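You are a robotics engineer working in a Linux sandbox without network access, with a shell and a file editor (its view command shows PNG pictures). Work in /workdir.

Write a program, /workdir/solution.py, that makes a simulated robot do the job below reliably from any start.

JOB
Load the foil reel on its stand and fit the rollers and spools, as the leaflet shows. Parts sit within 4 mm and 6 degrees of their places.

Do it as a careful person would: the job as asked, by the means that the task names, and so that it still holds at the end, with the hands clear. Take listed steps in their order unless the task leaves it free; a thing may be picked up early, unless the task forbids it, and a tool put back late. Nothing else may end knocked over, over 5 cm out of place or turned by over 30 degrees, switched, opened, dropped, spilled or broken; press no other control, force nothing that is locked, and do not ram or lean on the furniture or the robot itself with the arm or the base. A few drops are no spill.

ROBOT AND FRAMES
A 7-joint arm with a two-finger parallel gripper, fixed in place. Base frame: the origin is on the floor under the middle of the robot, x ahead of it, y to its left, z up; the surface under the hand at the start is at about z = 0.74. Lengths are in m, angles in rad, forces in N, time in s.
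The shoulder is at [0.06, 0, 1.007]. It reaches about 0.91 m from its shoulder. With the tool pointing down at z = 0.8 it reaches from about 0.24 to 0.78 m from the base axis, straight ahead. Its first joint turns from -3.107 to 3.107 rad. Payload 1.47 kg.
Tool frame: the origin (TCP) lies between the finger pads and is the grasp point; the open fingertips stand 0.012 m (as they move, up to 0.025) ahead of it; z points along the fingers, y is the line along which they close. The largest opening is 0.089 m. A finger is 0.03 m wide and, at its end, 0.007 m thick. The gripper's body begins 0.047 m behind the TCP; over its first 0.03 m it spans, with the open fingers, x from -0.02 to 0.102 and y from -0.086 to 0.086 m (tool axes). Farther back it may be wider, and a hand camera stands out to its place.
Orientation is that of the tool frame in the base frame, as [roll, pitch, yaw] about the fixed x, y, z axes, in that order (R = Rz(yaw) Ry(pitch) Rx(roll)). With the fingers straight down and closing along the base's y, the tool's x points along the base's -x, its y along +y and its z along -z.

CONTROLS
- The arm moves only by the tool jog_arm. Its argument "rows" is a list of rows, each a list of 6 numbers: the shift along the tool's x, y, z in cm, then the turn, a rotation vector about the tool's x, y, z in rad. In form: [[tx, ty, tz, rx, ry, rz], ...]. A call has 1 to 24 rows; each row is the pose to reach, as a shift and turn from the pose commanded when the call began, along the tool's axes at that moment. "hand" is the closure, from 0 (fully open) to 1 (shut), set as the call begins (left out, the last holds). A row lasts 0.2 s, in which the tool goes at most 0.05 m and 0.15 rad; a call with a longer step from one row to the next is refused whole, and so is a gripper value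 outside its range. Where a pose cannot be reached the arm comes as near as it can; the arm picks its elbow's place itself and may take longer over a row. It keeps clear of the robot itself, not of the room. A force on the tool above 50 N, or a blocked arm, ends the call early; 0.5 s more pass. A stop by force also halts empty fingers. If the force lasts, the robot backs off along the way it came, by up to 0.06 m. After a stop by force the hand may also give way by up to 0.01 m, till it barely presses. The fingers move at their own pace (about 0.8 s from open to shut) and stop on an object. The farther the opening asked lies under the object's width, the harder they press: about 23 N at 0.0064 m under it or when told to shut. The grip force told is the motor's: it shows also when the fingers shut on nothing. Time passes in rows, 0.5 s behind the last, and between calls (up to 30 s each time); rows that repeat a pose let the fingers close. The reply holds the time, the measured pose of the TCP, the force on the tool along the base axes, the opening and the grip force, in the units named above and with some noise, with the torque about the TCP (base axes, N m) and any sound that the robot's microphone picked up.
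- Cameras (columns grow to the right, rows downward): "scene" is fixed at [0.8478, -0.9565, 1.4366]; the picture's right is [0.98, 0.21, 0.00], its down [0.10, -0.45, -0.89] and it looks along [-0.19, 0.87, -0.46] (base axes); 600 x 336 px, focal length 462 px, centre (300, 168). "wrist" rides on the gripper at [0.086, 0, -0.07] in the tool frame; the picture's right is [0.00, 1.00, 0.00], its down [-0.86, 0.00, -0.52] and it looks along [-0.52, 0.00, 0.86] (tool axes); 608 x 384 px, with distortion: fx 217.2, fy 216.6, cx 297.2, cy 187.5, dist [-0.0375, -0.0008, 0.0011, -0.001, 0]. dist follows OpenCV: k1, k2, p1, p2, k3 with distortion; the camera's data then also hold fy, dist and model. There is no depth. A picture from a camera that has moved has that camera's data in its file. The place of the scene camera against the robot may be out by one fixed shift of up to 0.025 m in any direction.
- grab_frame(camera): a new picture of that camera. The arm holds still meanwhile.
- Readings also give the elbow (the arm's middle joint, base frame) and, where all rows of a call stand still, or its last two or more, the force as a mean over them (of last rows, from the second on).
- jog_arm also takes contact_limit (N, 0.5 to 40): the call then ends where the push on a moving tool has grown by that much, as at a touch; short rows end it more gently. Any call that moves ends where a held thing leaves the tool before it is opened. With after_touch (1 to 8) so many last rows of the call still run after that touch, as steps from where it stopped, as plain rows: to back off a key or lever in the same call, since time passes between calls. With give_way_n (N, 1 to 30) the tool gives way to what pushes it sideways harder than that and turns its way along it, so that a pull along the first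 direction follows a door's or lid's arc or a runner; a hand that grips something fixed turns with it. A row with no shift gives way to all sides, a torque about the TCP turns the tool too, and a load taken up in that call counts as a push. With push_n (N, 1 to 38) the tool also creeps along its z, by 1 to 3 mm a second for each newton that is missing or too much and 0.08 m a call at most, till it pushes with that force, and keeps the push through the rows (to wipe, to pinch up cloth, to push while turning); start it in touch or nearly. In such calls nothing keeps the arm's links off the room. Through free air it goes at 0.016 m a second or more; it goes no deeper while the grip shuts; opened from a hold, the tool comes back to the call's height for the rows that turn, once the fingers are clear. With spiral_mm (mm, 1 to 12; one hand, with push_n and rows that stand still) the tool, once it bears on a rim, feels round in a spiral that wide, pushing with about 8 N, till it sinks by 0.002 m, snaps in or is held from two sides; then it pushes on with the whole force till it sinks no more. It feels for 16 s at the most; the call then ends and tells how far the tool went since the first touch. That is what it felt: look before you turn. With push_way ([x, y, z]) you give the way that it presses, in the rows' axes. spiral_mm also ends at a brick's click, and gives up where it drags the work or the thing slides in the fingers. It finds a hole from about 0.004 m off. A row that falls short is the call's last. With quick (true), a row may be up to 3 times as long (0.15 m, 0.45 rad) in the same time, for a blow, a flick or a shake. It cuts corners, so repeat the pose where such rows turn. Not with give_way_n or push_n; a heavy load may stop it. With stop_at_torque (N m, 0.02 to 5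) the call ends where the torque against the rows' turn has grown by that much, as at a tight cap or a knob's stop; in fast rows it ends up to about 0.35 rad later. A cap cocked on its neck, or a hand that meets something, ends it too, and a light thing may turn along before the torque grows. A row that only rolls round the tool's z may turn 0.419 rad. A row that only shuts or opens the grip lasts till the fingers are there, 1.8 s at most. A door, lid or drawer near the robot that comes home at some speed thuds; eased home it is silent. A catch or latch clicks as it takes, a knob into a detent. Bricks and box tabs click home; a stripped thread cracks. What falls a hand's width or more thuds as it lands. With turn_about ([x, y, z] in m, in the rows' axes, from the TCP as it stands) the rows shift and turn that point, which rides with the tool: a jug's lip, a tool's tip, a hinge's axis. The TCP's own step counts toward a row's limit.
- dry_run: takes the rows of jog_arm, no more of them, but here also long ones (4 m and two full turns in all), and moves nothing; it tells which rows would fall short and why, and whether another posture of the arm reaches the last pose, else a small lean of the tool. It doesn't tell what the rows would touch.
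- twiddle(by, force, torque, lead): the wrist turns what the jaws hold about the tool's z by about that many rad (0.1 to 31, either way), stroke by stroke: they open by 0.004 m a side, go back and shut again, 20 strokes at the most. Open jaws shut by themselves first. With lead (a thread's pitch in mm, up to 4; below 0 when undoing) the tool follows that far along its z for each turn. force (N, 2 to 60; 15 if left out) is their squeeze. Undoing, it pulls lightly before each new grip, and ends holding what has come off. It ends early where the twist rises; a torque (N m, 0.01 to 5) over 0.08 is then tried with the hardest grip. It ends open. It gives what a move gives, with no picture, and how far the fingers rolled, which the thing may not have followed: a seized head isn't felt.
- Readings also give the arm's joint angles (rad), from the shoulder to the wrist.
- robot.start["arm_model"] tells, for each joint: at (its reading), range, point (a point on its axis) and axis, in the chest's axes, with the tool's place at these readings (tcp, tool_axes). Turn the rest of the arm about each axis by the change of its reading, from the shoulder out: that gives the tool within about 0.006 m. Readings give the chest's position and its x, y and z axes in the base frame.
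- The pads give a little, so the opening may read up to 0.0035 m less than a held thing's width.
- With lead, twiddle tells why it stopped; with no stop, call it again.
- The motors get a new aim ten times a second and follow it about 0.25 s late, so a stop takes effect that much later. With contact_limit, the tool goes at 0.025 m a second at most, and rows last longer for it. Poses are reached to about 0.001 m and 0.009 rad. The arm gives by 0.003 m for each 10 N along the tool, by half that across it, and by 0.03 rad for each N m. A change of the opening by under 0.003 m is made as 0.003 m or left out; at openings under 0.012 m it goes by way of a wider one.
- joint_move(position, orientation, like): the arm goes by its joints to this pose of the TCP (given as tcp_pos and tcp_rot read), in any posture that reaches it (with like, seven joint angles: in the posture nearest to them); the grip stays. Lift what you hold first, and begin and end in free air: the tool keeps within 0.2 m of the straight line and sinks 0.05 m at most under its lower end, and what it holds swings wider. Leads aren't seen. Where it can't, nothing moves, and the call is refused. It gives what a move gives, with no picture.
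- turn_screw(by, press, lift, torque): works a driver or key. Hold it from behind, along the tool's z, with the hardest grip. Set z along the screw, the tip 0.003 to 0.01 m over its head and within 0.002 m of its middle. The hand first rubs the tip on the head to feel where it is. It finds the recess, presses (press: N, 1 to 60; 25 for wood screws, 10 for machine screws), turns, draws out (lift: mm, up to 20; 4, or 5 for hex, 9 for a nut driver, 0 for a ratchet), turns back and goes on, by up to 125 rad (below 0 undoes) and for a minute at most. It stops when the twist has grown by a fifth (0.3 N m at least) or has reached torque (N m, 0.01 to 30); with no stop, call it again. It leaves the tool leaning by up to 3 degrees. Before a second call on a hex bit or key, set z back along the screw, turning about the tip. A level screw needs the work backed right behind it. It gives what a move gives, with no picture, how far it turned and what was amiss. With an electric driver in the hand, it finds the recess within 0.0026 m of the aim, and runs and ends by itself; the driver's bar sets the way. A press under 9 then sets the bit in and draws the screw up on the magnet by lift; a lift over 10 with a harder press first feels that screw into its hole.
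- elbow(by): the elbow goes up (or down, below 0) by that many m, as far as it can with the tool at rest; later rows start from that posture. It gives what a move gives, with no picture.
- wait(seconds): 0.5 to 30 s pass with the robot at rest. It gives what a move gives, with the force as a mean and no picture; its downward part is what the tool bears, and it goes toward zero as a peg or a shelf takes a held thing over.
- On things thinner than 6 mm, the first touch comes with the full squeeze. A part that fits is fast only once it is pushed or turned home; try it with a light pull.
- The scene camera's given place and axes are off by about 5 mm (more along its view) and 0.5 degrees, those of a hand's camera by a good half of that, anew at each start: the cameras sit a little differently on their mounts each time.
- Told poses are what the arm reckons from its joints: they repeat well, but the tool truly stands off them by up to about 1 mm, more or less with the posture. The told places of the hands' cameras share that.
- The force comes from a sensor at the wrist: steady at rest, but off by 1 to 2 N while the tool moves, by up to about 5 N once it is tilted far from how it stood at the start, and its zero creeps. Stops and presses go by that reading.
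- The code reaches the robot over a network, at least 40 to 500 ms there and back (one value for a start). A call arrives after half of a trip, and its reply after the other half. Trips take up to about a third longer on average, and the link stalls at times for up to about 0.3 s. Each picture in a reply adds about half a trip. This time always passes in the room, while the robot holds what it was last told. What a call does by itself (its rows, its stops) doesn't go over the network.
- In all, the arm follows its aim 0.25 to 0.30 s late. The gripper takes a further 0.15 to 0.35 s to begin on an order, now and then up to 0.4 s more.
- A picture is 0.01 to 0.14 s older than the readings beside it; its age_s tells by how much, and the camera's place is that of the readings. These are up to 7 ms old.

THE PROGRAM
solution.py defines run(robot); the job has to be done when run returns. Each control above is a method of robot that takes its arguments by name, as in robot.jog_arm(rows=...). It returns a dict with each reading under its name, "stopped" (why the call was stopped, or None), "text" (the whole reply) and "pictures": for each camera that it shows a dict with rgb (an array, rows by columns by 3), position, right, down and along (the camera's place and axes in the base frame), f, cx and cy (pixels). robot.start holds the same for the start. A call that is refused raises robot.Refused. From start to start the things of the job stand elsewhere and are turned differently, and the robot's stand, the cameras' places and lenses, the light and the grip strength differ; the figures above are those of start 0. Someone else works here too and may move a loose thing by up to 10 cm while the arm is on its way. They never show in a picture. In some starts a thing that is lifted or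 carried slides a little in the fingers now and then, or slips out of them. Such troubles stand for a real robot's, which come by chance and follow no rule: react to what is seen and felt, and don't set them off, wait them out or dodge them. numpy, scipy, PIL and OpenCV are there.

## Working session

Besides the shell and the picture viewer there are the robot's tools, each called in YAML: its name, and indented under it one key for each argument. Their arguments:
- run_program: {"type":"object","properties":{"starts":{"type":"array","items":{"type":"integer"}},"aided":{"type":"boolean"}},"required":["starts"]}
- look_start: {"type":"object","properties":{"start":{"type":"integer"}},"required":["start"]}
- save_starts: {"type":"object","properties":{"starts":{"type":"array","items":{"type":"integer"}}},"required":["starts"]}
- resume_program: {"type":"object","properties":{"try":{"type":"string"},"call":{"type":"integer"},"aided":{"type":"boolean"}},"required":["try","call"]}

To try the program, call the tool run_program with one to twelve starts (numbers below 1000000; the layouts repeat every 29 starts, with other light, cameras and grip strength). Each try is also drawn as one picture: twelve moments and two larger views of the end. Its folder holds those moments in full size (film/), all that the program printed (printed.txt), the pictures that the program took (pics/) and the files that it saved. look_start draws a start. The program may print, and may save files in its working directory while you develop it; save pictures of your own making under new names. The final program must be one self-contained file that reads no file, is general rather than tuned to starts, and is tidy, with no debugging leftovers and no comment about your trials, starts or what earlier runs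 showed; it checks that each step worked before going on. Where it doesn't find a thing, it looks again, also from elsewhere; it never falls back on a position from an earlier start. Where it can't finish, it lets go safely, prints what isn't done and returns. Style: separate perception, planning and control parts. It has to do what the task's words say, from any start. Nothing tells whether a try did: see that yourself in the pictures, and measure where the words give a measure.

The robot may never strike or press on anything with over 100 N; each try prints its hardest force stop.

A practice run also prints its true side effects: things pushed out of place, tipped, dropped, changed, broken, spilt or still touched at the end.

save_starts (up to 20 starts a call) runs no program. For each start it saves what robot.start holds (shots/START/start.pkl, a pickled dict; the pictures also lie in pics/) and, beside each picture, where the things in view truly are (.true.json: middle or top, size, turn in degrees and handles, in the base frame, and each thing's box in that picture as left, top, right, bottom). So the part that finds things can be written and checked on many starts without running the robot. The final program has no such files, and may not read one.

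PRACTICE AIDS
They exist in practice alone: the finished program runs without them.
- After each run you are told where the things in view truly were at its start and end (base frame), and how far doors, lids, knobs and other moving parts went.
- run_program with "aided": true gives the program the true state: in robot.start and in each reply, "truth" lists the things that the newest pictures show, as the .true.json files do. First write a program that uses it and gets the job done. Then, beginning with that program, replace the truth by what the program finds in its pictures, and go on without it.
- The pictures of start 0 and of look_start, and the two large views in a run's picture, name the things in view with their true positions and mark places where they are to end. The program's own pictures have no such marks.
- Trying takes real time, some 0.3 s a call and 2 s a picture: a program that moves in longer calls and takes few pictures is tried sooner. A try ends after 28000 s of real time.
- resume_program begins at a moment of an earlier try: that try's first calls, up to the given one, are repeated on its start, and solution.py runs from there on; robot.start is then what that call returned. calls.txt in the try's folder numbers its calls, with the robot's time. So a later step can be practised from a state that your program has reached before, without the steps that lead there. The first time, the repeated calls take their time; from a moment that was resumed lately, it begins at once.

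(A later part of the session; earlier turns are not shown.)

```bash
cd /workdir && cat src/d_planning.py
```

```text
# =============================================================================
# Planning
# =============================================================================

class Kinematics:
    """The arm's joints, from the robot's own description; poses are in the base frame."""

    LOW = np.array([-2.9, -1.0, -0.1, 0.45, -2.5, -1.2, -2.93])
    HIGH = np.array([2.9, 1.9, 0.1, 3.06, 2.5, 2.85, 2.93])
    STRAIGHT_WRIST = 0.2
    MOVING = [0, 1, 3, 4, 5, 6]  # the third joint stays at zero, which keeps the elbow up

    def __init__(self, start):
        model = start["arm_model"]
        chest = pose(np.array(start["chest axes"], float).T, 1000 * np.array(start["chest position"]))
        self.at = np.array(model["at"])
        self.points = apply(chest, 1000 * np.array(model["point"]))
        self.axes = unit(np.array(model["axis"]) @ chest[:3, :3].T)
        self.tool = tool_pose(start)
        self.shoulder = self.points[1]
        self.camera = invert(self.tool) @ View(start["pictures"]["wrist"]).told

    def forward(self, joints):
        """Tool poses, and a point on and the direction of each joint's axis, for rows of joint angles."""
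        T = np.tile(np.eye(4), (len(joints), 1, 1))
        points, axes = [], []
        for point, axis, angle in zip(self.points, self.axes, (joints - self.at).T):
            points.append(T[:, :3, :3] @ point + T[:, :3, 3])
            axes.append(T[:, :3, :3] @ axis)
            cross = np.cross(np.eye(3), axis)
            R = np.eye(3) + np.sin(angle)[:, None, None] * cross + (1 - np.cos(angle))[:, None, None] * (cross @ cross)
            T[:, :3, 3] += np.einsum("nij,nj->ni", T[:, :3, :3], point - R @ point)
            T[:, :3, :3] = T[:, :3, :3] @ R
        return T @ self.tool, np.stack(points, 1), np.stack(axes, 1)

    def track(self, goals, seeds, rounds=16):
        """The joint angles near the seeds that reach the goals, and what each posture costs."""
        joints = np.array(seeds, float)
        joints[:, 2] = 0
        reached = np.zeros(len(joints), bool)
        for _ in range(rounds):
            todo = np.flatnonzero(~reached)
            if not len(todo):
                break
            T, points, axes = self.forward(joints[todo])
            twist = Rotation.from_matrix(goals[todo, :3, :3] @ T[:, :3, :3].transpose(0, 2, 1)).as_rotvec()
            error = np.hstack([(goals[todo, :3, 3] - T[:, :3, 3]) / 300, twist])
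            J = np.concatenate([np.cross(axes, T[:, None, :3, 3] - points) / 300, axes], 2)[:, self.MOVING]
            step = (J @ np.linalg.solve(J.transpose(0, 2, 1) @ J + 2e-4 * np.eye(6), error[..., None]))[..., 0]
            step *= 0.6 / np.maximum(np.abs(step).max(1, keepdims=True), 0.6)
            joints[np.ix_(todo, self.MOVING)] += step
            joints[:, 3] = np.maximum(joints[:, 3], self.LOW[3] - 0.03)
            reached[todo] = np.abs(error).max(1) < 1e-3
        margins = np.column_stack([np.minimum(joints - self.LOW, self.HIGH - joints)[:, self.MOVING],
                                   np.abs(joints[:, 5]) - self.STRAIGHT_WRIST])
        cost = 6 * np.sum(np.maximum(0.35 - margins, 0) ** 2, 1) + 0.05 * joints[:, 4] ** 2 + 0.2 * (joints[:, 5] < 0)
        return joints, np.where(reached & (margins.min(1) > 0), cost, np.inf)

    def solve_with_wrist(self, goals, bend):
        wrist = goals[:, :3, 3] - 230 * goals[:, :3, 2] - self.shoulder
        heading = np.arctan2(wrist[:, 1], wrist[:, 0])
        outward = np.column_stack([np.cos(heading), np.sin(heading), 0 * heading])
        pointing = goals[:, :3, 2]
        ahead, aside = np.sum(pointing * outward, 1), np.cross(outward, pointing)[:, 2]
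        elbow = np.interp(np.linalg.norm(wrist, axis=1), [250, 450, 600, 700], [2.7, 2.0, 1.3, 0.8])
        dip = np.interp(elbow, [0.8, 2.7], [0.3, 1.2])
        seeds = np.column_stack([
            heading, dip + np.pi / 2 - elbow, 0 * heading, elbow,
            np.arctan2(bend * aside, bend * (-np.cos(dip) * pointing[:, 2] - np.sin(dip) * ahead)),
            bend * np.arccos(np.clip(np.cos(dip) * ahead - np.sin(dip) * pointing[:, 2], -0.9, 0.95)), 0 * heading])
        turned = self.forward(seeds)[0][:, :3, :3].transpose(0, 2, 1) @ goals[:, :3, :3]
        seeds[:, 6] = np.arctan2(turned[:, 1, 0] - turned[:, 0, 1], turned[:, 0, 0] + turned[:, 1, 1])
        joints, _ = self.track(goals, seeds)
        joints[:, [4, 6]] = (joints[:, [4, 6]] + np.pi) % (2 * np.pi) - np.pi
        return self.track(goals, joints, 1)

    def solve(self, goals):
        """An easy posture for each goal, and its cost (infinite where there is none)."""
        goals = np.array(goals)
        joints, cost = self.solve_with_wrist(goals, 1)
        poor = np.flatnonzero((cost > 0.5) & (joints[:, 5] < 1.3) & (joints[:, 3] > 1.5))
        if len(poor):
            other, price = self.solve_with_wrist(goals[poor], -1)
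            better = price < cost[poor]
            joints[poor[better]], cost[poor[better]] = other[better], price[better]
        return joints, cost

    def links(self, joints):
        """Centres and radii of balls that cover the wrist and the forearm."""
        T, points, axes = self.forward(joints)
        balls = [(T[:, :3, 3] - back * T[:, :3, 2], 50) for back in (175, 215, 255)]
        balls += [(points[:, 4] - back * axes[:, 4], 55) for back in (70, 150, 230, 310)]
        balls += [(points[:, 4], 72), (points[:, 3], 75)]
        return np.stack([centre for centre, _ in balls], 1), np.array([radius for _, radius in balls])


class Room:
    """How far the points of the work space are from the nearest of some solids, kept on a grid."""

    CORNER, STEP, SHAPE = np.array([-600.0, -270.0, -22.0]), 2.5, np.array([500, 264, 128])
    RANGE, GRAIN = 25.0, 0.2

    def __init__(self, solids, base=None):
        self.grid = np.full(self.SHAPE, self.RANGE / self.GRAIN, np.int8) if base is None else base.grid.copy()
        self.bulky = [solid for solid in solids if solid.reach > 18] + ([] if base is None else base.bulky)
        for solid in solids:
            low, high = (np.clip(np.ceil((corner - self.CORNER) / self.STEP), 0, self.SHAPE).astype(int)
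                         for corner in (solid.corners.min(0) - self.RANGE, solid.corners.max(0) + self.RANGE))
            for x in range(low[0], high[0], 16):
                cells = np.s_[x:min(x + 16, high[0]), low[1]:high[1], low[2]:high[2]]
                distance = solid.distance(self.CORNER + self.STEP * np.moveaxis(np.mgrid[cells], 0, -1))
                self.grid[cells] = np.minimum(self.grid[cells], np.round(np.maximum(distance, -9) / self.GRAIN))

    def gaps(self, cloud, poses):
        """The least distance of the cloud from the solids, at each of the poses."""
        poses = np.array(poses)
        turns = (poses[:, :3, :3] / self.STEP).astype(np.float32)
        cells = turns @ cloud.T.astype(np.float32) + ((poses[:, :3, 3] - self.CORNER) / self.STEP)[..., None].astype(np.float32)
        cells = np.clip(cells, 0, (self.SHAPE - 1).astype(np.float32)[:, None])
        index = (cells + 0.5).astype(np.int32)
        distance = self.grid[index[:, 0], index[:, 1], index[:, 2]].astype(np.float32)
        least = distance.min(1, keepdims=True)
        close = (distance < least + 2 / self.GRAIN) & (np.abs(least * self.GRAIN - 4) < 6)
        distance[close] = ndimage.map_coordinates(self.grid, cells.transpose(1, 0, 2)[:, close], np.float32, order=1)
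        return distance.min(1) * self.GRAIN

    def ball_gap(self, centres, radii):
        return min((solid.distance(centres) - radii).min() for solid in self.bulky)


class Grasp:
    """A way to hold a part: its pose in the tool frame and the opening at which the pads touch it.

    overhang leads from the pads to the middle of a part that is heavy enough to swing round between them.
    """

    def __init__(self, hold, width, cost=0.0, overhang=(0, 0, 0)):
        self.hold, self.width, self.cost, self.overhang = hold, width, cost, overhang


def on_pad(points, tip, margin):
    """The share of the points (tool x and z) that lie on the pad by at least the margin."""
    return np.mean((np.abs(points[:, 0]) < PAD_HALF - margin) & (points[:, 2] < tip - margin)
                   & (points[:, 2] > tip - PAD_LENGTH + margin))


def round_grasps(kind):
    """Grasps across a round stretch, with the tool leaning along the part's axis by various angles."""
    grasps = []
    for (low, high, radius), lean in itertools.product(kind.sections, range(-180, 180, 15)):
        tip, turned = tip_ahead(2 * radius), turn(rad(lean) * Y)
        stretch = np.linspace(max(low, (low + high) / 2 - 18), min(high, (low + high) / 2 + 18), 13)
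        for across, deep in itertools.product((-12, -7, 0, 7, 12), (4, 6.5, 10, 15, 21)):
            hold = shift(across, 0, tip - deep) @ turned @ shift(0, 0, -(low + high) / 2)
            line = apply(hold, stretch[:, None] * Z)
            shares = [on_pad(line, tip, margin) for margin in (0, 2, 4, 6)]
            if shares[0] < 0.65:
                continue
            ends = on_pad(line[[0, -1]], tip, 1) if kind is SPOOL else 1  # only its flanges touch the pads
            lever = abs(apply(hold, kind.balance * Z)[0])
            cost = 3 * (1 - np.mean(shares)) + 1.5 * (1 - ends) + 0.01 * lever + 0.3 * abs(np.sin(2 * rad(lean)))
            grasps.append(Grasp(hold, 2 * radius, cost + 0.005 * abs(deep - 12)))
    return grasps


def wall_grasps(kind):
    """Grasps of the reel by its wall, one finger in the core, the tool askew so as to pass the shaft."""
    grasps = []
    for skew, deep, camera, inner in itertools.product((35, 40, 45, 50), (2, 4, 6), (-1, 1), (-1, 1)):
        a = rad(skew)
        half_chord = PAD_HALF / np.cos(a) + deep * np.tan(a) / 2
        level = np.sqrt(kind.bore ** 2 - half_chord ** 2)
        width = kind.radius - level
        pointing = np.array([np.sin(a) * camera, 0, -np.cos(a)])
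        tip = np.array([camera * (half_chord - PAD_HALF * np.cos(a)), level + width / 2,
                        kind.half_length - deep - PAD_HALF * np.sin(a)])
        tool = frame(tip - tip_ahead(width) * pointing, pointing, -camera * inner * np.cross(Y, pointing))
        hold = invert(tool)
        grasps.append(Grasp(hold, width, 2 / deep + 0.03 * abs(skew - 40), hold[:3, 3] - (tip_ahead(width) - 7) * Z))
    return grasps


def end_grasps(kind):
    """Grasps by the end faces, good only for moving a part to a better place."""
    width = 2 * kind.half_length
    if width > MAX_OPENING - 12:
        return []
    return [Grasp(frame([across, 0, tip_ahead(width) - deep], side * Y), width, 1 + 4 / deep)
            for across, deep, side in itertools.product((-8, 0, 8), (4, 7, 11), (-1, 1))]


@functools.lru_cache(maxsize=None)
def grasps_of(kind):
    """The grasps of a kind in which no more of the hand than the pads comes near it, best first."""
    grasps = []
    for grasp in wall_grasps(kind) if kind is REEL else round_grasps(kind):
        gap = kind.solid(grasp.hold).distance(hand_cloud(grasp.width + 6)).min()
        if gap > 1.2:
            grasp.cost += 0.4 * max(2.5 - gap, 0)
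            grasps.append(grasp)
    return sorted(grasps, key=lambda grasp: grasp.cost)


class Move:
    """A tool pose with its posture; where a part is taken or left, also the opening to come and go with."""

    def __init__(self, tool, joints, cost=0.0):
        self.tool, self.joints, self.cost = tool, joints, cost
        self.gape = None


class HoleHunt:
    """Where a hole may be, across the way into it, given the spots at which the part has met its rim."""

    def __init__(self, centre, way, sight):
        axes = frame([0, 0, 0], way, sight)[:3, :2]  # a view places a thing worst along its line of sight
        steps = np.array(list(itertools.product(np.arange(-4, 4.1, 0.25), np.arange(-2.5, 2.6, 0.25))))
        self.spots = centre + steps @ axes.T
        self.odds = (1 + np.sum((steps / [1.3, 0.7]) ** 2, 1) / 3) ** -2.5

    def after_miss(self, spot):
        """The likeliest spot, now that this one has failed."""
        self.odds *= 1 - 0.92 * np.exp(-(np.linalg.norm(self.spots - spot, axis=1) / 0.85) ** 4)
        return self.spots[self.odds.argmax()]


class Planner:
    """Chooses grasps, postures and paths, in the board frame, from what the scene holds."""

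    STAND_OFF, LIFT, FREE = 42.0, 25.0, 18.0
    TAKING, LEAVING = (16, 11, 7), (9, 6, 4)  # by how much the jaws may be wider than the part

    def __init__(self, kinematics, scene):
        self.kinematics, self.scene = kinematics, scene
        self.fixtures = Room([s for s in STAND + HOLDERS if s.reach > 3] + CRADLES + KEEP_OUT + [BOARD, TABLE])

    def room(self, without=None):
        return Room([p.solid() for p in self.scene.parts if p.pose is not None and p is not without], self.fixtures)

    def in_base(self, poses):
        return self.scene.board @ np.array(poses)

    def arm_gap(self, room, joints):
        centres, radii = self.kinematics.links(np.array(joints))
        from_column = np.linalg.norm((centres[:, :3] - self.kinematics.shoulder)[..., :2], axis=-1).min() - 150
        return min(room.ball_gap(apply(invert(self.scene.board), centres), radii), from_column)

    def follow(self, poses, joints):
        """The postures along the poses, starting from joints; None where the arm cannot follow."""
        path, cost = self.kinematics.track(self.in_base(poses), np.tile(joints, (len(poses), 1)))
        return path if np.isfinite(cost).all() and np.abs(np.diff(path, axis=0)).max() < 0.3 else None

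    @staticmethod
    def line(tool, offset, spacing=8.0):
        count = int(np.linalg.norm(offset) / spacing) + 2
        return [shift(share * np.asarray(offset)) @ tool for share in np.linspace(0, 1, count)]

    # ----- taking and leaving parts

    @staticmethod
    def both_ways(at, reversible):
        return [at, at @ turn(np.pi * X)] if reversible else [at]

    @staticmethod
    def spins(poses):
        """The poses turned all round their z axes, one of each with its x axis as far up as it goes."""
        return np.array([at @ turn(roll * Z) for at in poses for roll in
                         np.arctan2(at[2, 1], at[2, 0]) * (abs(at[2, 2]) < 0.95) + rad(np.arange(0, 360, 10))])

    @staticmethod
    def squeeze_cost(gap):
        return np.where(gap > 0.8, 0.05 * np.maximum(6 - gap, 0) ** 2, np.inf)

    def options(self, grasps, spins, room):
        """For each grasp, the tool poses on the spins that are free and in reach, cheapest first."""
        tools = spins[None] @ np.array([invert(grasp.hold) for grasp in grasps])[:, None]
        up = tools[..., 2, :]
        lever = np.abs(np.cross(np.array([[grasp.overhang] for grasp in grasps]), up[..., :3])[..., 1])
        cost = 0.5 * (1 + up[..., 2]) + 0.3 * np.abs(up[..., 1]) + np.maximum(-up[..., 0], 0) + 0.02 * lever ** 2
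        cost[lever > 14] = np.inf
        cost[(up[..., 2] > 0.2) | (up[..., 3] - 47 * up[..., 2] - 40 * np.abs(up[..., 1]) < TABLE_Z)] = np.inf
        tight = np.zeros(cost.shape)
        for k, grasp in enumerate(grasps):
            hopeful = np.isfinite(cost[k])
            if hopeful.any():
                tight[k, hopeful] = self.squeeze_cost(room.gaps(hand_cloud(grasp.width + 4)[::3], tools[k, hopeful]))
        hopeful = np.isfinite(cost + tight)
        joints = np.zeros(cost.shape + (7,))
        if hopeful.any():
            joints[hopeful], strain = self.kinematics.solve(self.in_base(tools[hopeful]))
            cost[hopeful] += strain
        return [[(cost[g, k] + tight[g, k], Move(tools[g, k], joints[g, k], cost[g, k]))
                 for k in np.argsort(cost[g] + tight[g]) if np.isfinite(cost[g, k] + tight[g, k])]
                for g in range(len(grasps))]

    def vet(self, move, grasp, kind, room, carry, spares):
        """What it costs in tight spots to come with open jaws to a part's pose and to carry it by carry."""
        back, carried = self.line(move.tool, -self.STAND_OFF * move.tool[:3, 2]), self.line(move.tool, carry)
        least = room.gaps(hand_cloud(grasp.width), carried).min()
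        solid = kind.solid(grasp.hold)
        best = np.inf
        for spare in spares if least > 0.8 else ():
            gape = min(grasp.width + spare, MAX_OPENING)
            own = min(solid.distance(hand_cloud(gape) - way * Z).min() for way in (0, 8, 16, 28))
            cost = (self.squeeze_cost(min(least, room.gaps(hand_cloud(gape), back).min()))
                    + self.squeeze_cost(own + 6 - min(spares[0] / 2, 5)))
            if own > 1 and cost < best:
                best, move.gape = float(cost), gape
        if np.isfinite(best):
            paths = [self.follow(poses, move.joints) for poses in (back, carried)]
            if any(path is None for path in paths) or self.arm_gap(room, np.vstack(paths)) < 8:
                return np.inf
        return best

    def cheapest(self, options, ceiling, *terms):
        best = None
        for hope, move in options:
            if hope >= ceiling - 0.05:
                break
            move.cost += self.vet(move, *terms)
            if move.cost < ceiling:
                best, ceiling = move, move.cost
        return best

    def transfer(self, part, grasps, source, lift, goals, carry, room):
        """The best of the grasps to take the part from source to one of the goals: (grasp, take, leave).

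        lift and carry lead from the source and from the goal into free air.
        """
        sources, goals = self.spins(self.both_ways(source, part.kind is REEL)), self.spins(goals)
        best, ceiling, patience = None, np.inf, 4
        for first in range(0, len(grasps), 30):
            batch = grasps[first:first + 30]
            patience -= best is not None
            if batch[0].cost > ceiling - 0.2 or patience == 0:
                break
            pairs = [(g, t) for g, t in zip(batch, self.options(batch, sources, room)) if t]
            leaves = self.options([g for g, _ in pairs], goals, room) if pairs else []
            hopes = [(g.cost + t[0][0] + s[0][0], g, t, s) for (g, t), s in zip(pairs, leaves) if s]
            for hope, grasp, takes, leaves in sorted(hopes, key=lambda entry: entry[0]):
                if hope > ceiling - 0.1:
                    break
                left = ceiling - grasp.cost
                take = self.cheapest(takes, left - leaves[0][0], grasp, part.kind, room, lift, self.TAKING)
                leave = take and self.cheapest(leaves, left - take.cost, grasp, part.kind, room, carry, self.LEAVING)
                if leave:
                    best, ceiling = (grasp, take, leave), grasp.cost + take.cost + leave.cost
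        return best

    def plan(self, part, source=None):
        """How to take the part from where it is straight to its seat; None if no grasp does both."""
        lift = -part.way if source is None and part.engaged else self.LIFT * Z
        return self.transfer(part, grasps_of(part.kind), part.pose if source is None else source, lift,
                             self.both_ways(part.goal, part.kind.reversible), -part.run * part.way, self.room(part))

    def leaving(self, part, grasp, goals, carry, like=None):
        """How to leave a part, held as it is, at one of the goals, preferably with the tool much as in like."""
        room, spins = self.room(part), self.spins(goals)
        if like is not None:
            at = like.tool @ grasp.hold
            goal = max(goals, key=lambda goal: goal[:3, 2] @ at[:3, 2])
            tool = frame(goal[:3, 3], goal[:3, 2], at[:3, 0]) @ invert(grasp.hold)
            move = Move(tool, self.kinematics.track(self.in_base([tool]), [like.joints])[0][0])
            if np.isfinite(self.vet(move, grasp, part.kind, room, carry, self.LEAVING)):
                return move
        return self.cheapest(self.options([grasp], spins, room)[0], np.inf, grasp, part.kind, room, carry, self.LEAVING)

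    def resting_places(self, part, near):
        """Lists of poses in which the part could be set down, each list at one free spot that is easy to reach."""
        foot = apply(invert(self.scene.board), self.kinematics.shoulder)
        spots = np.array([(x, y, 0.0) for x in range(-380, 381, 20) for y in range(-120, 121, 20)])
        others = [s for s in self.scene.solids(part) if s.reach > 3]
        clear = np.min([solid.distance(spots + 5 * Z) for solid in others], 0) - part.kind.body.reach
        merit = np.minimum(clear, 55) - 0.15 * np.abs(np.linalg.norm((spots - foot)[:, :2], axis=1) - 560)
        merit -= 0.02 * np.linalg.norm(spots - near, axis=1)
        chosen = []
        for k in np.argsort(-merit):
            if clear[k] > 8 and len(chosen) < 3 and all(np.linalg.norm(spots[k] - spot) > 70 for spot in chosen):
                chosen.append(spots[k])
        return [[shift(spot + height * Z) @ turn(yaw * Z) @ turn(rad(tilt) * Y)
                 for yaw in (rad(np.arange(0, 360, 45)) if tilt % 180 else [0])]
                for spot, (tilt, height) in itertools.product(chosen, part.kind.rests[:2])]

    def relocation(self, part):
        """How to take the part and set it down where a straight plan exists; None if there is no such way."""
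        kind, room, lift = part.kind, self.room(part), self.LIFT * Z
        grasps = sorted(grasps_of(kind) + end_grasps(kind), key=lambda grasp: grasp.cost)
        options = self.options(grasps, self.spins(self.both_ways(part.pose, kind is REEL)), room)
        grasps = [grasp for grasp, takes in zip(grasps, options)
                  if self.cheapest(takes[:6], np.inf, grasp, kind, room, lift, self.TAKING)]
        for places in self.resting_places(part, part.pose[:3, 3]) if grasps else ():
            goals = [goal for place in places if self.plan(part, place) for goal in self.both_ways(place, kind.reversible)]
            plan = goals and self.transfer(part, grasps, part.pose, lift, goals, lift, room)
            if plan:
                return plan
        return None

    # ----- looking and travelling

    def lookout(self, target, way, distance, joints, cloud, room):
        """A pose from which the hand's camera sees the target from about that far, looking about that way."""
        aim = frame(target, way)
        views = [(aim @ turn(rad(off) * np.array([np.cos(side), np.sin(side), 0])) @ turn(roll * Z)
                  @ shift(0, 0, -distance * far) @ turn(-rad(10) * X), 0.04 * off + 2 * (far - 1))
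                 for off in (0, 15, 30) for side in rad(np.arange(0, 360 if off else 1, 60))
                 for roll in rad(np.arange(0, 360, 20)) for far in (1, 1.2, 1.5)]
        tools = np.array([camera for camera, _ in views]) @ invert(self.kinematics.camera)
        postures, cost = self.kinematics.solve(self.in_base(tools))
        cost += [price for _, price in views] + 0.7 * (1 + tools[:, 2, 2]) + 0.1 * np.abs(postures - joints).max(1)
        for k in np.argsort(cost)[:np.isfinite(cost).sum()]:
            if room.gaps(cloud[::3], tools[[k]])[0] > self.FREE + 2 and self.arm_gap(room, postures[[k]]) > 25:
                return Move(tools[k], postures[k])
        return None

    def exits(self, move, cloud, room):
        """Ways straight out into free air from a move, as (length, the move at their end)."""
        gap = room.gaps(cloud, [move.tool])[0]
        found = [(0, move)] if gap > self.FREE else []
        back = -move.tool[:3, 2]
        inward = unit((apply(invert(self.scene.board), self.kinematics.shoulder) - move.tool[:3, 3]) * [1, 1, 0])
        for extra, way in enumerate((Z, back, unit(Z + back), unit(Z + inward), unit(Z + X))):
            poses = [shift(length * way) @ move.tool for length in range(0, 211, 7)]
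            gaps = room.gaps(cloud[::2], poses)
            joints, cost = self.kinematics.track(self.in_base(poses), np.tile(move.joints, (len(poses), 1)))
            jumps = np.abs(np.diff(joints, axis=0, prepend=joints[:1])).max(1)
            sound = np.cumprod((gaps > min(gap, 7) - 1) & np.isfinite(cost) & (jumps < 0.25))
            found += [(7 * k + 3 * extra, Move(poses[k], joints[k])) for k in (2, 4, 7, 11, 16, 22, 30)
                      if sound[k] and gaps[k] > self.FREE]
        return found

    def swing_is_free(self, start, end, cloud, room):
        joints = np.linspace(start, end, int(np.abs(end - start).max() / 0.025) + 2)
        tools = invert(self.scene.board) @ self.kinematics.forward(joints)[0]
        return (tools[:, 2, 3].min() > TABLE_Z and tools[:, 2, 2].max() < 0.4
                and all(room.gaps(cloud[::4], tools[k::3]).min() > self.FREE - 4 for k in range(min(3, len(tools))))
                and self.arm_gap(room, joints[::2]) > 10)

    def route(self, start, goal, cloud, room):
        """A way from start to goal: (end of the straight way out, postures to swing through, start of the way in)."""
        pairs = sorted(itertools.product(self.exits(start, cloud, room), self.exits(goal, cloud, room)),
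                       key=lambda pair: pair[0][0] + pair[1][0] + 0.5 * max(pair[0][0], pair[1][0]))
        for raised in (0, 0.25, 0.5):
            for (_, out), (_, entry) in pairs[:400 if raised == 0 else 100]:
                middle = (out.joints + entry.joints) / 2 + raised * np.array([0, -1, 0, 0.3, 0, 0, 0])
                corners = [out.joints, middle, entry.joints] if raised else [out.joints, entry.joints]
                legs = list(zip(corners, corners[1:]))
                if all(self.swing_is_free(a, b, cloud, room) for a, b in legs):
                    postures = [q for a, b in legs for q in np.linspace(a, b, self.pieces(a, b) + 1)[1:]]
                    return out, postures, entry
        return None

    @staticmethod
    def pieces(start, end):
        """Into how many moves a swing is cut, so that each stays near a straight line."""
        return int(np.max(np.abs(end - start) / [0.9, 0.9, 0.9, 1.2, 1.2, 1.2, 3.0])) + 1
```

```bash
cd /workdir && cat src/e_control.py src/f_job.py
```

```text
# =============================================================================
# Control
# =============================================================================

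class Arm:
    """The robot's controls, in mm and poses of the base frame."""

    MOST_ROWS = 24

    def __init__(self, robot):
        self.robot, self.reading = robot, robot.start

    @property
    def tool(self):
        return tool_pose(self.reading)

    @property
    def joints(self):
        return np.array(self.reading["joint angles"], float)

    @property
    def opening(self):
        return 1000 * self.reading["opening"]

    @property
    def force(self):
        return np.array(self.reading["ft_force"], float)

    def jog(self, poses, **options):
        """Goes through the poses, one to a row; tells whether the call ran to its end."""
        steps = [invert(self.tool) @ at for at in poses]
        rows = [[*map(float, step[:3, 3] / 10), *map(float, turn_vector(step))] for step in steps]
        self.reading = self.robot.jog_arm(rows=rows, **options)
        return not self.reading["stopped"]

    def glide(self, goal, stride=25.0, **options):
        """Goes straight to the goal, by stride mm a row; tells whether nothing stopped it."""
        while True:
            start = self.tool
            way = invert(start) @ goal
            count = int(max(np.linalg.norm(way[:3, 3]) / stride, np.linalg.norm(turn_vector(way)) / 0.1)) + 1
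            if not self.jog([between(start, goal, (k + 1) / count) for k in range(min(count, self.MOST_ROWS))], **options):
                return False
            if count <= self.MOST_ROWS:
                return True
            if np.linalg.norm(self.tool[:3, 3] - start[:3, 3]) < stride:
                return False

    def swing(self, goal, joints):
        orientation = Rotation.from_matrix(goal[:3, :3]).as_euler("xyz")
        self.reading = self.robot.joint_move(position=(goal[:3, 3] / 1000).tolist(), orientation=orientation.tolist(),
                                             like=joints.tolist())
        return not self.reading["stopped"]

    def set_opening(self, opening):
        self.jog([self.tool], hand=float(np.clip(1 - opening / MAX_OPENING, 0, 1)))

    def pause(self):
        self.reading = self.robot.wait(seconds=0.5)

    def view(self, opening=None):
        picture = self.robot.grab_frame(camera="wrist")["pictures"]["wrist"]
        return View(picture, self.tool, self.opening if opening is None else opening)


# =============================================================================
# The job
# =============================================================================

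class Setback(Exception):
    """A step did not work; the part is tried again from a fresh look."""


def heading(azimuth, dip):
    return np.array([np.cos(rad(dip)) * np.cos(rad(azimuth)), np.cos(rad(dip)) * np.sin(rad(azimuth)), -np.sin(rad(dip))])


class Job:
    """Runs the steps, in the board frame."""

    TRIES = 8
    STIFFNESS = 6.7  # N for each mm that the arm gives sideways
    STAND_MIDDLE = np.array([-20.0, 10.0, 30.0])

    def __init__(self, robot):
        self.robot = robot
        self.arm, self.scene = Arm(robot), Scene()
        self.planner = Planner(Kinematics(robot.start), self.scene)
        self.board = None                # the board's pose by the newest view
        self.part = self.grasp = None    # what the hand holds, and how

    # ----- moving

    @property
    def tool(self):
        return invert(self.board) @ self.arm.tool

    def cloud(self):
        cloud = hand_cloud(max(self.arm.opening, 19))
        return np.vstack([cloud, apply(self.grasp.hold, self.part.kind.cloud)]) if self.part else cloud

    def mind_grip(self):
        if self.part and self.arm.opening < self.grasp.width / 3:
            self.part.lost_at = (self.tool @ self.grasp.hold)[:3, 3] * [1, 1, 0]
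            self.part = self.grasp = None
            raise Setback("it slipped out of the fingers")

    def glide(self, tool, *pace, **options):
        free = self.arm.glide(self.board @ tool, *pace, **options)
        if self.part and not free:
            self.arm.pause()
        self.mind_grip()
        return free

    def near(self, move, offset):
        """The move shifted by an offset."""
        tool = shift(offset) @ move.tool
        return Move(tool, self.planner.kinematics.track(self.planner.in_base([tool]), [move.joints])[0][0])

    def travel(self, goal):
        """Goes to the goal through free air."""
        start = Move(self.tool, self.arm.joints)
        route = self.planner.route(start, goal, self.cloud(), self.planner.room())
        if route is None:
            raise Setback("there is no free way there")
        out, postures, entry = route
        done = out is start or self.glide(out.tool, 15)
        poses = list(self.planner.kinematics.forward(np.array(postures))[0][:-1]) + [self.board @ entry.tool]
        done = done and all(self.arm.swing(at, joints) for at, joints in zip(poses, postures))
        if not (done and (entry is goal or self.glide(goal.tool, 12))):
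            self.arm.pause()
            self.mind_grip()
            raise Setback("the arm was stopped on its way")

    # ----- looking

    def look(self):
        self.mind_grip()
        held = [(self.part.kind, self.grasp.hold)] if self.part else []
        view = self.scene.register(self.arm.view(self.arm.opening + (1 if self.part else 0)), held)
        self.board = view.board
        return view

    def go_to_see(self, target, azimuth, dip, distance):
        move = self.planner.lookout(np.array(target, float), heading(azimuth, dip), distance, self.arm.joints,
                                    self.cloud(), self.planner.room())
        if move is None:
            raise Setback("there is no pose to look from")
        self.travel(move)

    def views_of(self, *sights, look=None):
        """Views from those of the sights (target, azimuth, dip, distance) that the arm can get to."""
        views = []
        for sight in sights:
            with contextlib.suppress(Setback):
                self.go_to_see(*sight)
                views.append((look or self.look)())
        return views

    def stand_views(self):
        """Views that may show the stand: the one at the start, then from above where the scene camera suggests."""
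        yield View(self.robot.start["pictures"]["wrist"], tool_pose(self.robot.start))
        for azimuth, dip in ((90, 80), (180, 60), (0, 60)):
            for _, board in guess_boards(View(self.robot.grab_frame(camera="scene")["pictures"]["scene"]))[:2]:
                self.scene.board = self.board = board
                yield from self.views_of((self.STAND_MIDDLE, azimuth, dip, 350), look=self.arm.view)

    def survey(self):
        """Finds the board and the camera's mount, then the parts."""
        scene = self.scene
        for part in scene.parts:
            part.pose = part.cradle
        for view in self.stand_views():
            if scene.find_board(view):
                self.board = scene.board
                sights = [(self.STAND_MIDDLE, azimuth, dip, 220) for azimuth, dip in ((180, 42), (270, 82), (90, 50), (0, 45))]
                views = [view] + self.views_of(*sights, look=self.arm.view)
                if len(views) > 3 and scene.calibrate(views):
                    break
        else:
            for part in scene.parts:
                part.pose = None
            raise Setback("the stand was not found")
        self.board = scene.board
        views += self.views_of(((290, 10, 0), 30, 70, 270), ((330, 10, 0), 200, 65, 270))
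        for part in scene.parts:
            if part.cradle is not None:
                part.pose = scene.check(part, part.cradle, views, spreads_of(2, 2))
        for part in scene.parts:
            if part.pose is None:
                part.pose = scene.search(part, views[::-1])

    def find(self, part):
        """Looks for a part round where it went missing, then all over the work, from more and more sides."""
        spots = [(x, 0, 0) for x in (290, -290, 0)]
        if part.lost_at is not None:
            spots = [part.lost_at] + sorted(spots, key=lambda spot: np.linalg.norm(spot - part.lost_at))
        for sides in (((30, 70), (200, 65)), ((100, 50), (290, 65))):
            for spot in spots:
                views = self.views_of(*[(spot, azimuth, dip, 280) for azimuth, dip in sides])
                part.pose = self.scene.on_its_way(part, views)
                if part.pose is None:
                    part.pose = self.scene.search(part, views)
                if part.pose is not None:
                    return
        raise Setback("it was not found")

    # ----- taking and leaving a part

    def back_off(self, aside=(0, 0, 0)):
        """Draws the open fingers clear of what they are round."""
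        goal = shift(aside) @ self.tool @ shift(0, 0, -self.planner.STAND_OFF)
        return any(self.glide(goal, 4.0, contact_limit=limit) for limit in (8, 12, 16))

    def pick(self, part, grasp, take):
        """Comes up to the part, looks at it closely and grips it."""
        def short_of(distance):
            return seen @ invert(expected) @ take.tool @ shift(0, 0, -distance)

        expected = part.pose
        self.arm.set_opening(take.gape)
        self.travel(self.near(take, -self.planner.STAND_OFF * take.tool[:3, 2]))
        seen = part.pose = self.scene.check(part, expected, [self.look()], spreads_of((4, 4, 0.4), (0.5, 2, 6)))
        if seen is None:
            part.lost_at = expected[:3, 3] * [1, 1, 0]
            self.scene.refuted.append(expected[:3, 3])
            raise Setback("it is not where it was")
        if np.abs(apply(seen, part.kind.cloud) - apply(expected, part.kind.cloud)).max() > 4:
            raise Setback("it has moved")
        self.glide(short_of(self.planner.STAND_OFF - 4), 5.0)
        if not (self.glide(short_of(12), 3.0, contact_limit=6) and self.glide(short_of(0), 1.5, contact_limit=6)):
            self.glide(short_of(self.planner.STAND_OFF), 10.0)
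            raise Setback("the fingers touched something")
        self.arm.set_opening(0)
        self.arm.pause()
        if abs(self.arm.opening - grasp.width + 0.7) > 3.5:
            self.arm.set_opening(take.gape)
            self.back_off()
            raise Setback("the fingers did not close on it")
        miss = invert(self.tool) @ short_of(0)  # the pads centre the part and square it, but leave the rest of the miss
        hold = shift(miss[:3, 3] * [1, 0, 1]) @ turn(turn_vector(miss) * Y) @ grasp.hold
        self.part, self.grasp = part, Grasp(hold, grasp.width, overhang=grasp.overhang)
        part.pose = None

    def let_go(self, gape, aside=(0, 0, 0)):
        self.part.pose = self.tool @ self.grasp.hold
        self.part = self.grasp = None
        self.arm.set_opening(gape)
        self.back_off(aside)

    def aim(self, leave, goals, carry):
        """Brings the held part to carry before a goal, by how it shows in the hand; gives the move onto the goal."""
        part, grasp = self.part, self.grasp
        for _ in range(4):
            start = self.near(leave, carry)
            if np.abs(start.joints - self.arm.joints).max() > 0.35 or np.abs(start.tool - self.tool).max() > 12:
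                self.travel(start)
            else:
                self.glide(start.tool, 5.0)
            before = apply(grasp.hold, part.kind.cloud)
            hold = self.scene.fit_held(part, grasp.hold, self.look())
            if hold is None:
                raise Setback("it does not show in the hand as it should")
            grasp.hold = hold
            leave = self.planner.leaving(part, grasp, goals, carry, leave)
            if leave is None:
                raise Setback("it lies badly in the hand")
            if np.abs(apply(hold, part.kind.cloud) - before).max() < 2.5 and np.abs(leave.joints - start.joints).max() < 1.2:
                break
        return leave

    def put_down(self, leave):
        lift = self.planner.LIFT * Z
        with contextlib.suppress(Setback):
            leave = self.aim(leave, [leave.part_pose], lift)
        self.glide(shift(lift) @ leave.tool, 5.0)
        if self.glide(shift(3 * Z) @ leave.tool, 2.0, contact_limit=5):
            self.glide(shift(-2 * Z) @ leave.tool, 0.5, contact_limit=2.5)
        self.let_go(leave.gape)

    # ----- seating a part

    def insert(self, part, home):
        """Runs the held part along its way until the tool is at home; tells whether it got there."""
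        def place():
            offset = self.tool[:3, 3] - home[:3, 3]
            return -offset @ way, offset - (offset @ way) * way

        way, pressed = part.way, part.threaded and not part.short
        beyond = 4 if pressed else 0 if part.short else 1
        self.arm.pause()
        tare, (left, _) = self.arm.force, place()
        centre, hunt, rim, shove = np.zeros(3), None, np.inf, 12
        for _ in range(28):
            entering = left > part.run - 36
            slow = entering or left < 12
            to = max(left - (14 if part.threaded else 7), -beyond) if slow else max(left - 45, 8)
            limit = shove if part.threaded and not entering else 6
            free = self.glide(shift(centre - to * way) @ home, 0.6 if slow else 2.5, contact_limit=limit)
            push, (left, beside) = (self.arm.force - tare) @ self.board[:3, :3], place()
            note("insert", left=left, free=free, push=push, beside=beside)
            resistance, blocked = -push @ way, not free or -push @ way > limit
            if (left < 2.2 and (blocked or to == -beyond)) or (left < 0.4 and not pressed):
                self.glide(shift(-max(resistance, 0) / self.STIFFNESS * way) @ self.tool)
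                return True
            sideways = push + resistance * way
            if np.linalg.norm(sideways) > (4 if blocked else 1.5):
                centre = beside + sideways / self.STIFFNESS
            elif blocked:
                if left < rim - 3:
                    hunt, rim = HoleHunt(centre, way, (home @ self.planner.kinematics.camera)[:3, 2]), left
                centre = hunt.after_miss(beside)
            if blocked:
                shove = min(shove + 4, 24)
                self.glide(shift(-1.5 * way) @ self.tool, 1.5)
                self.glide(shift(centre - (left + 4) * way) @ home, 1.5)
                left, _ = place()
        self.glide(shift(centre - part.run * way) @ home, 2.5, contact_limit=15)
        return False

    def seat(self, part, leave, engaged):
        goals, carry = self.planner.both_ways(part.goal, part.kind.reversible), -part.run * part.way
        for attempt in range(3):
            if engaged and attempt == 0:
                home = shift((part.errors(self.tool @ self.grasp.hold)[0] - part.short) * part.way) @ self.tool
            else:
                leave = self.aim(leave, goals, carry)
                home = leave.tool
                self.glide(shift(carry) @ home, 5.0)
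            if self.insert(part, home):
                self.let_go(leave.gape, -2 * part.way * part.threaded)
                return
        raise Setback("it would not go in")

    def confirm(self, part):
        """Sees where a part has come to rest after it was let go."""
        expected = part.pose
        part.pose = self.scene.check(part, expected, [self.look()], spreads_of(2, 2))
        for azimuth, dip in ((150, 55), (60, 55)):
            if not part.seated:
                views = self.views_of((expected[:3, 3], azimuth, dip, 170))
                part.pose = self.scene.check(part, expected, views, spreads_of(3, 3))
        part.lost_at = expected[:3, 3] * [1, 1, 0]

    # ----- the whole

    def attempt(self, part):
        """Takes the part to its seat or, where no grasp allows that, to a place from which one does."""
        if part.pose is None:
            self.find(part)
            if part.seated:
                return
        plan = self.planner.plan(part)
        straight, engaged = plan is not None, part.engaged
        plan = plan or self.planner.relocation(part)
        if plan is None:
            part.lost_at, part.pose = part.pose[:3, 3] * [1, 1, 0], None
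            raise Setback("no grasp reaches it")
        grasp, take, leave = plan
        self.pick(part, grasp, take)
        if not (straight and engaged):
            self.glide(shift(self.planner.LIFT * Z) @ self.tool, 5.0)
        if straight:
            self.seat(part, leave, engaged)
            self.confirm(part)
        else:
            leave.part_pose = leave.tool @ grasp.hold
            self.put_down(leave)

    def free_hand(self):
        """Sets down what the hand still holds."""
        if self.part is None:
            return
        part = self.part
        for places in self.planner.resting_places(part, self.tool[:3, 3]):
            goals = [goal for place in places for goal in self.planner.both_ways(place, part.kind.reversible)]
            leave = self.planner.leaving(part, self.grasp, goals, self.planner.LIFT * Z)
            if leave is not None:
                leave.part_pose = leave.tool @ self.grasp.hold
                with contextlib.suppress(Setback):
                    self.travel(self.near(leave, self.planner.LIFT * Z))
                    self.put_down(leave)
            if self.part is None:
                return
        with contextlib.suppress(Setback):
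            self.glide(shift(-250 * Z) @ self.tool, 2.0, contact_limit=4)
            self.let_go(min(self.grasp.width + 10, MAX_OPENING))

    def fit(self, part):
        for _ in range(self.TRIES):
            try:
                if not part.seated:
                    self.attempt(part)
            except (Setback, self.robot.Refused) as trouble:
                print(f"{part.kind.name}: {trouble}")
                self.free_hand()
        if not part.seated:
            raise Setback(f"the {part.kind.name} could not be fitted")

    def inspect(self):
        """Measures every part on the stand anew, and leaves the hand well above it."""
        views = self.views_of(*[(self.STAND_MIDDLE + (0, 0, 25), azimuth, dip, 240)
                                for azimuth, dip in ((150, 50), (40, 50), (90, 75))])
        for part in self.scene.parts:
            part.lost_at = part.seat[:3, 3] * [1, 1, 0]
            if any(self.scene.in_sight(part, part.seat, view) > 0.3 for view in views):
                part.pose = self.scene.check(part, part.pose, views, spreads_of(3, 3))

    def run(self):
        try:
            self.survey()
            for _ in range(3):
                for part in self.scene.parts:
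                    self.fit(part)
                self.inspect()
                if all(part.seated for part in self.scene.parts):
                    break
        except (Setback, self.robot.Refused) as trouble:
            print(f"Stopped: {trouble}.")
            if self.board is not None:
                self.views_of((self.STAND_MIDDLE, 90, 75, 300), look=self.arm.pause)
        missing = [part.kind.name for part in self.scene.parts if not part.seated]
        print("Not done: " + ", ".join(missing) + "." if missing else "All parts are in their places.")


def run(robot):
    Job(robot).run()
```

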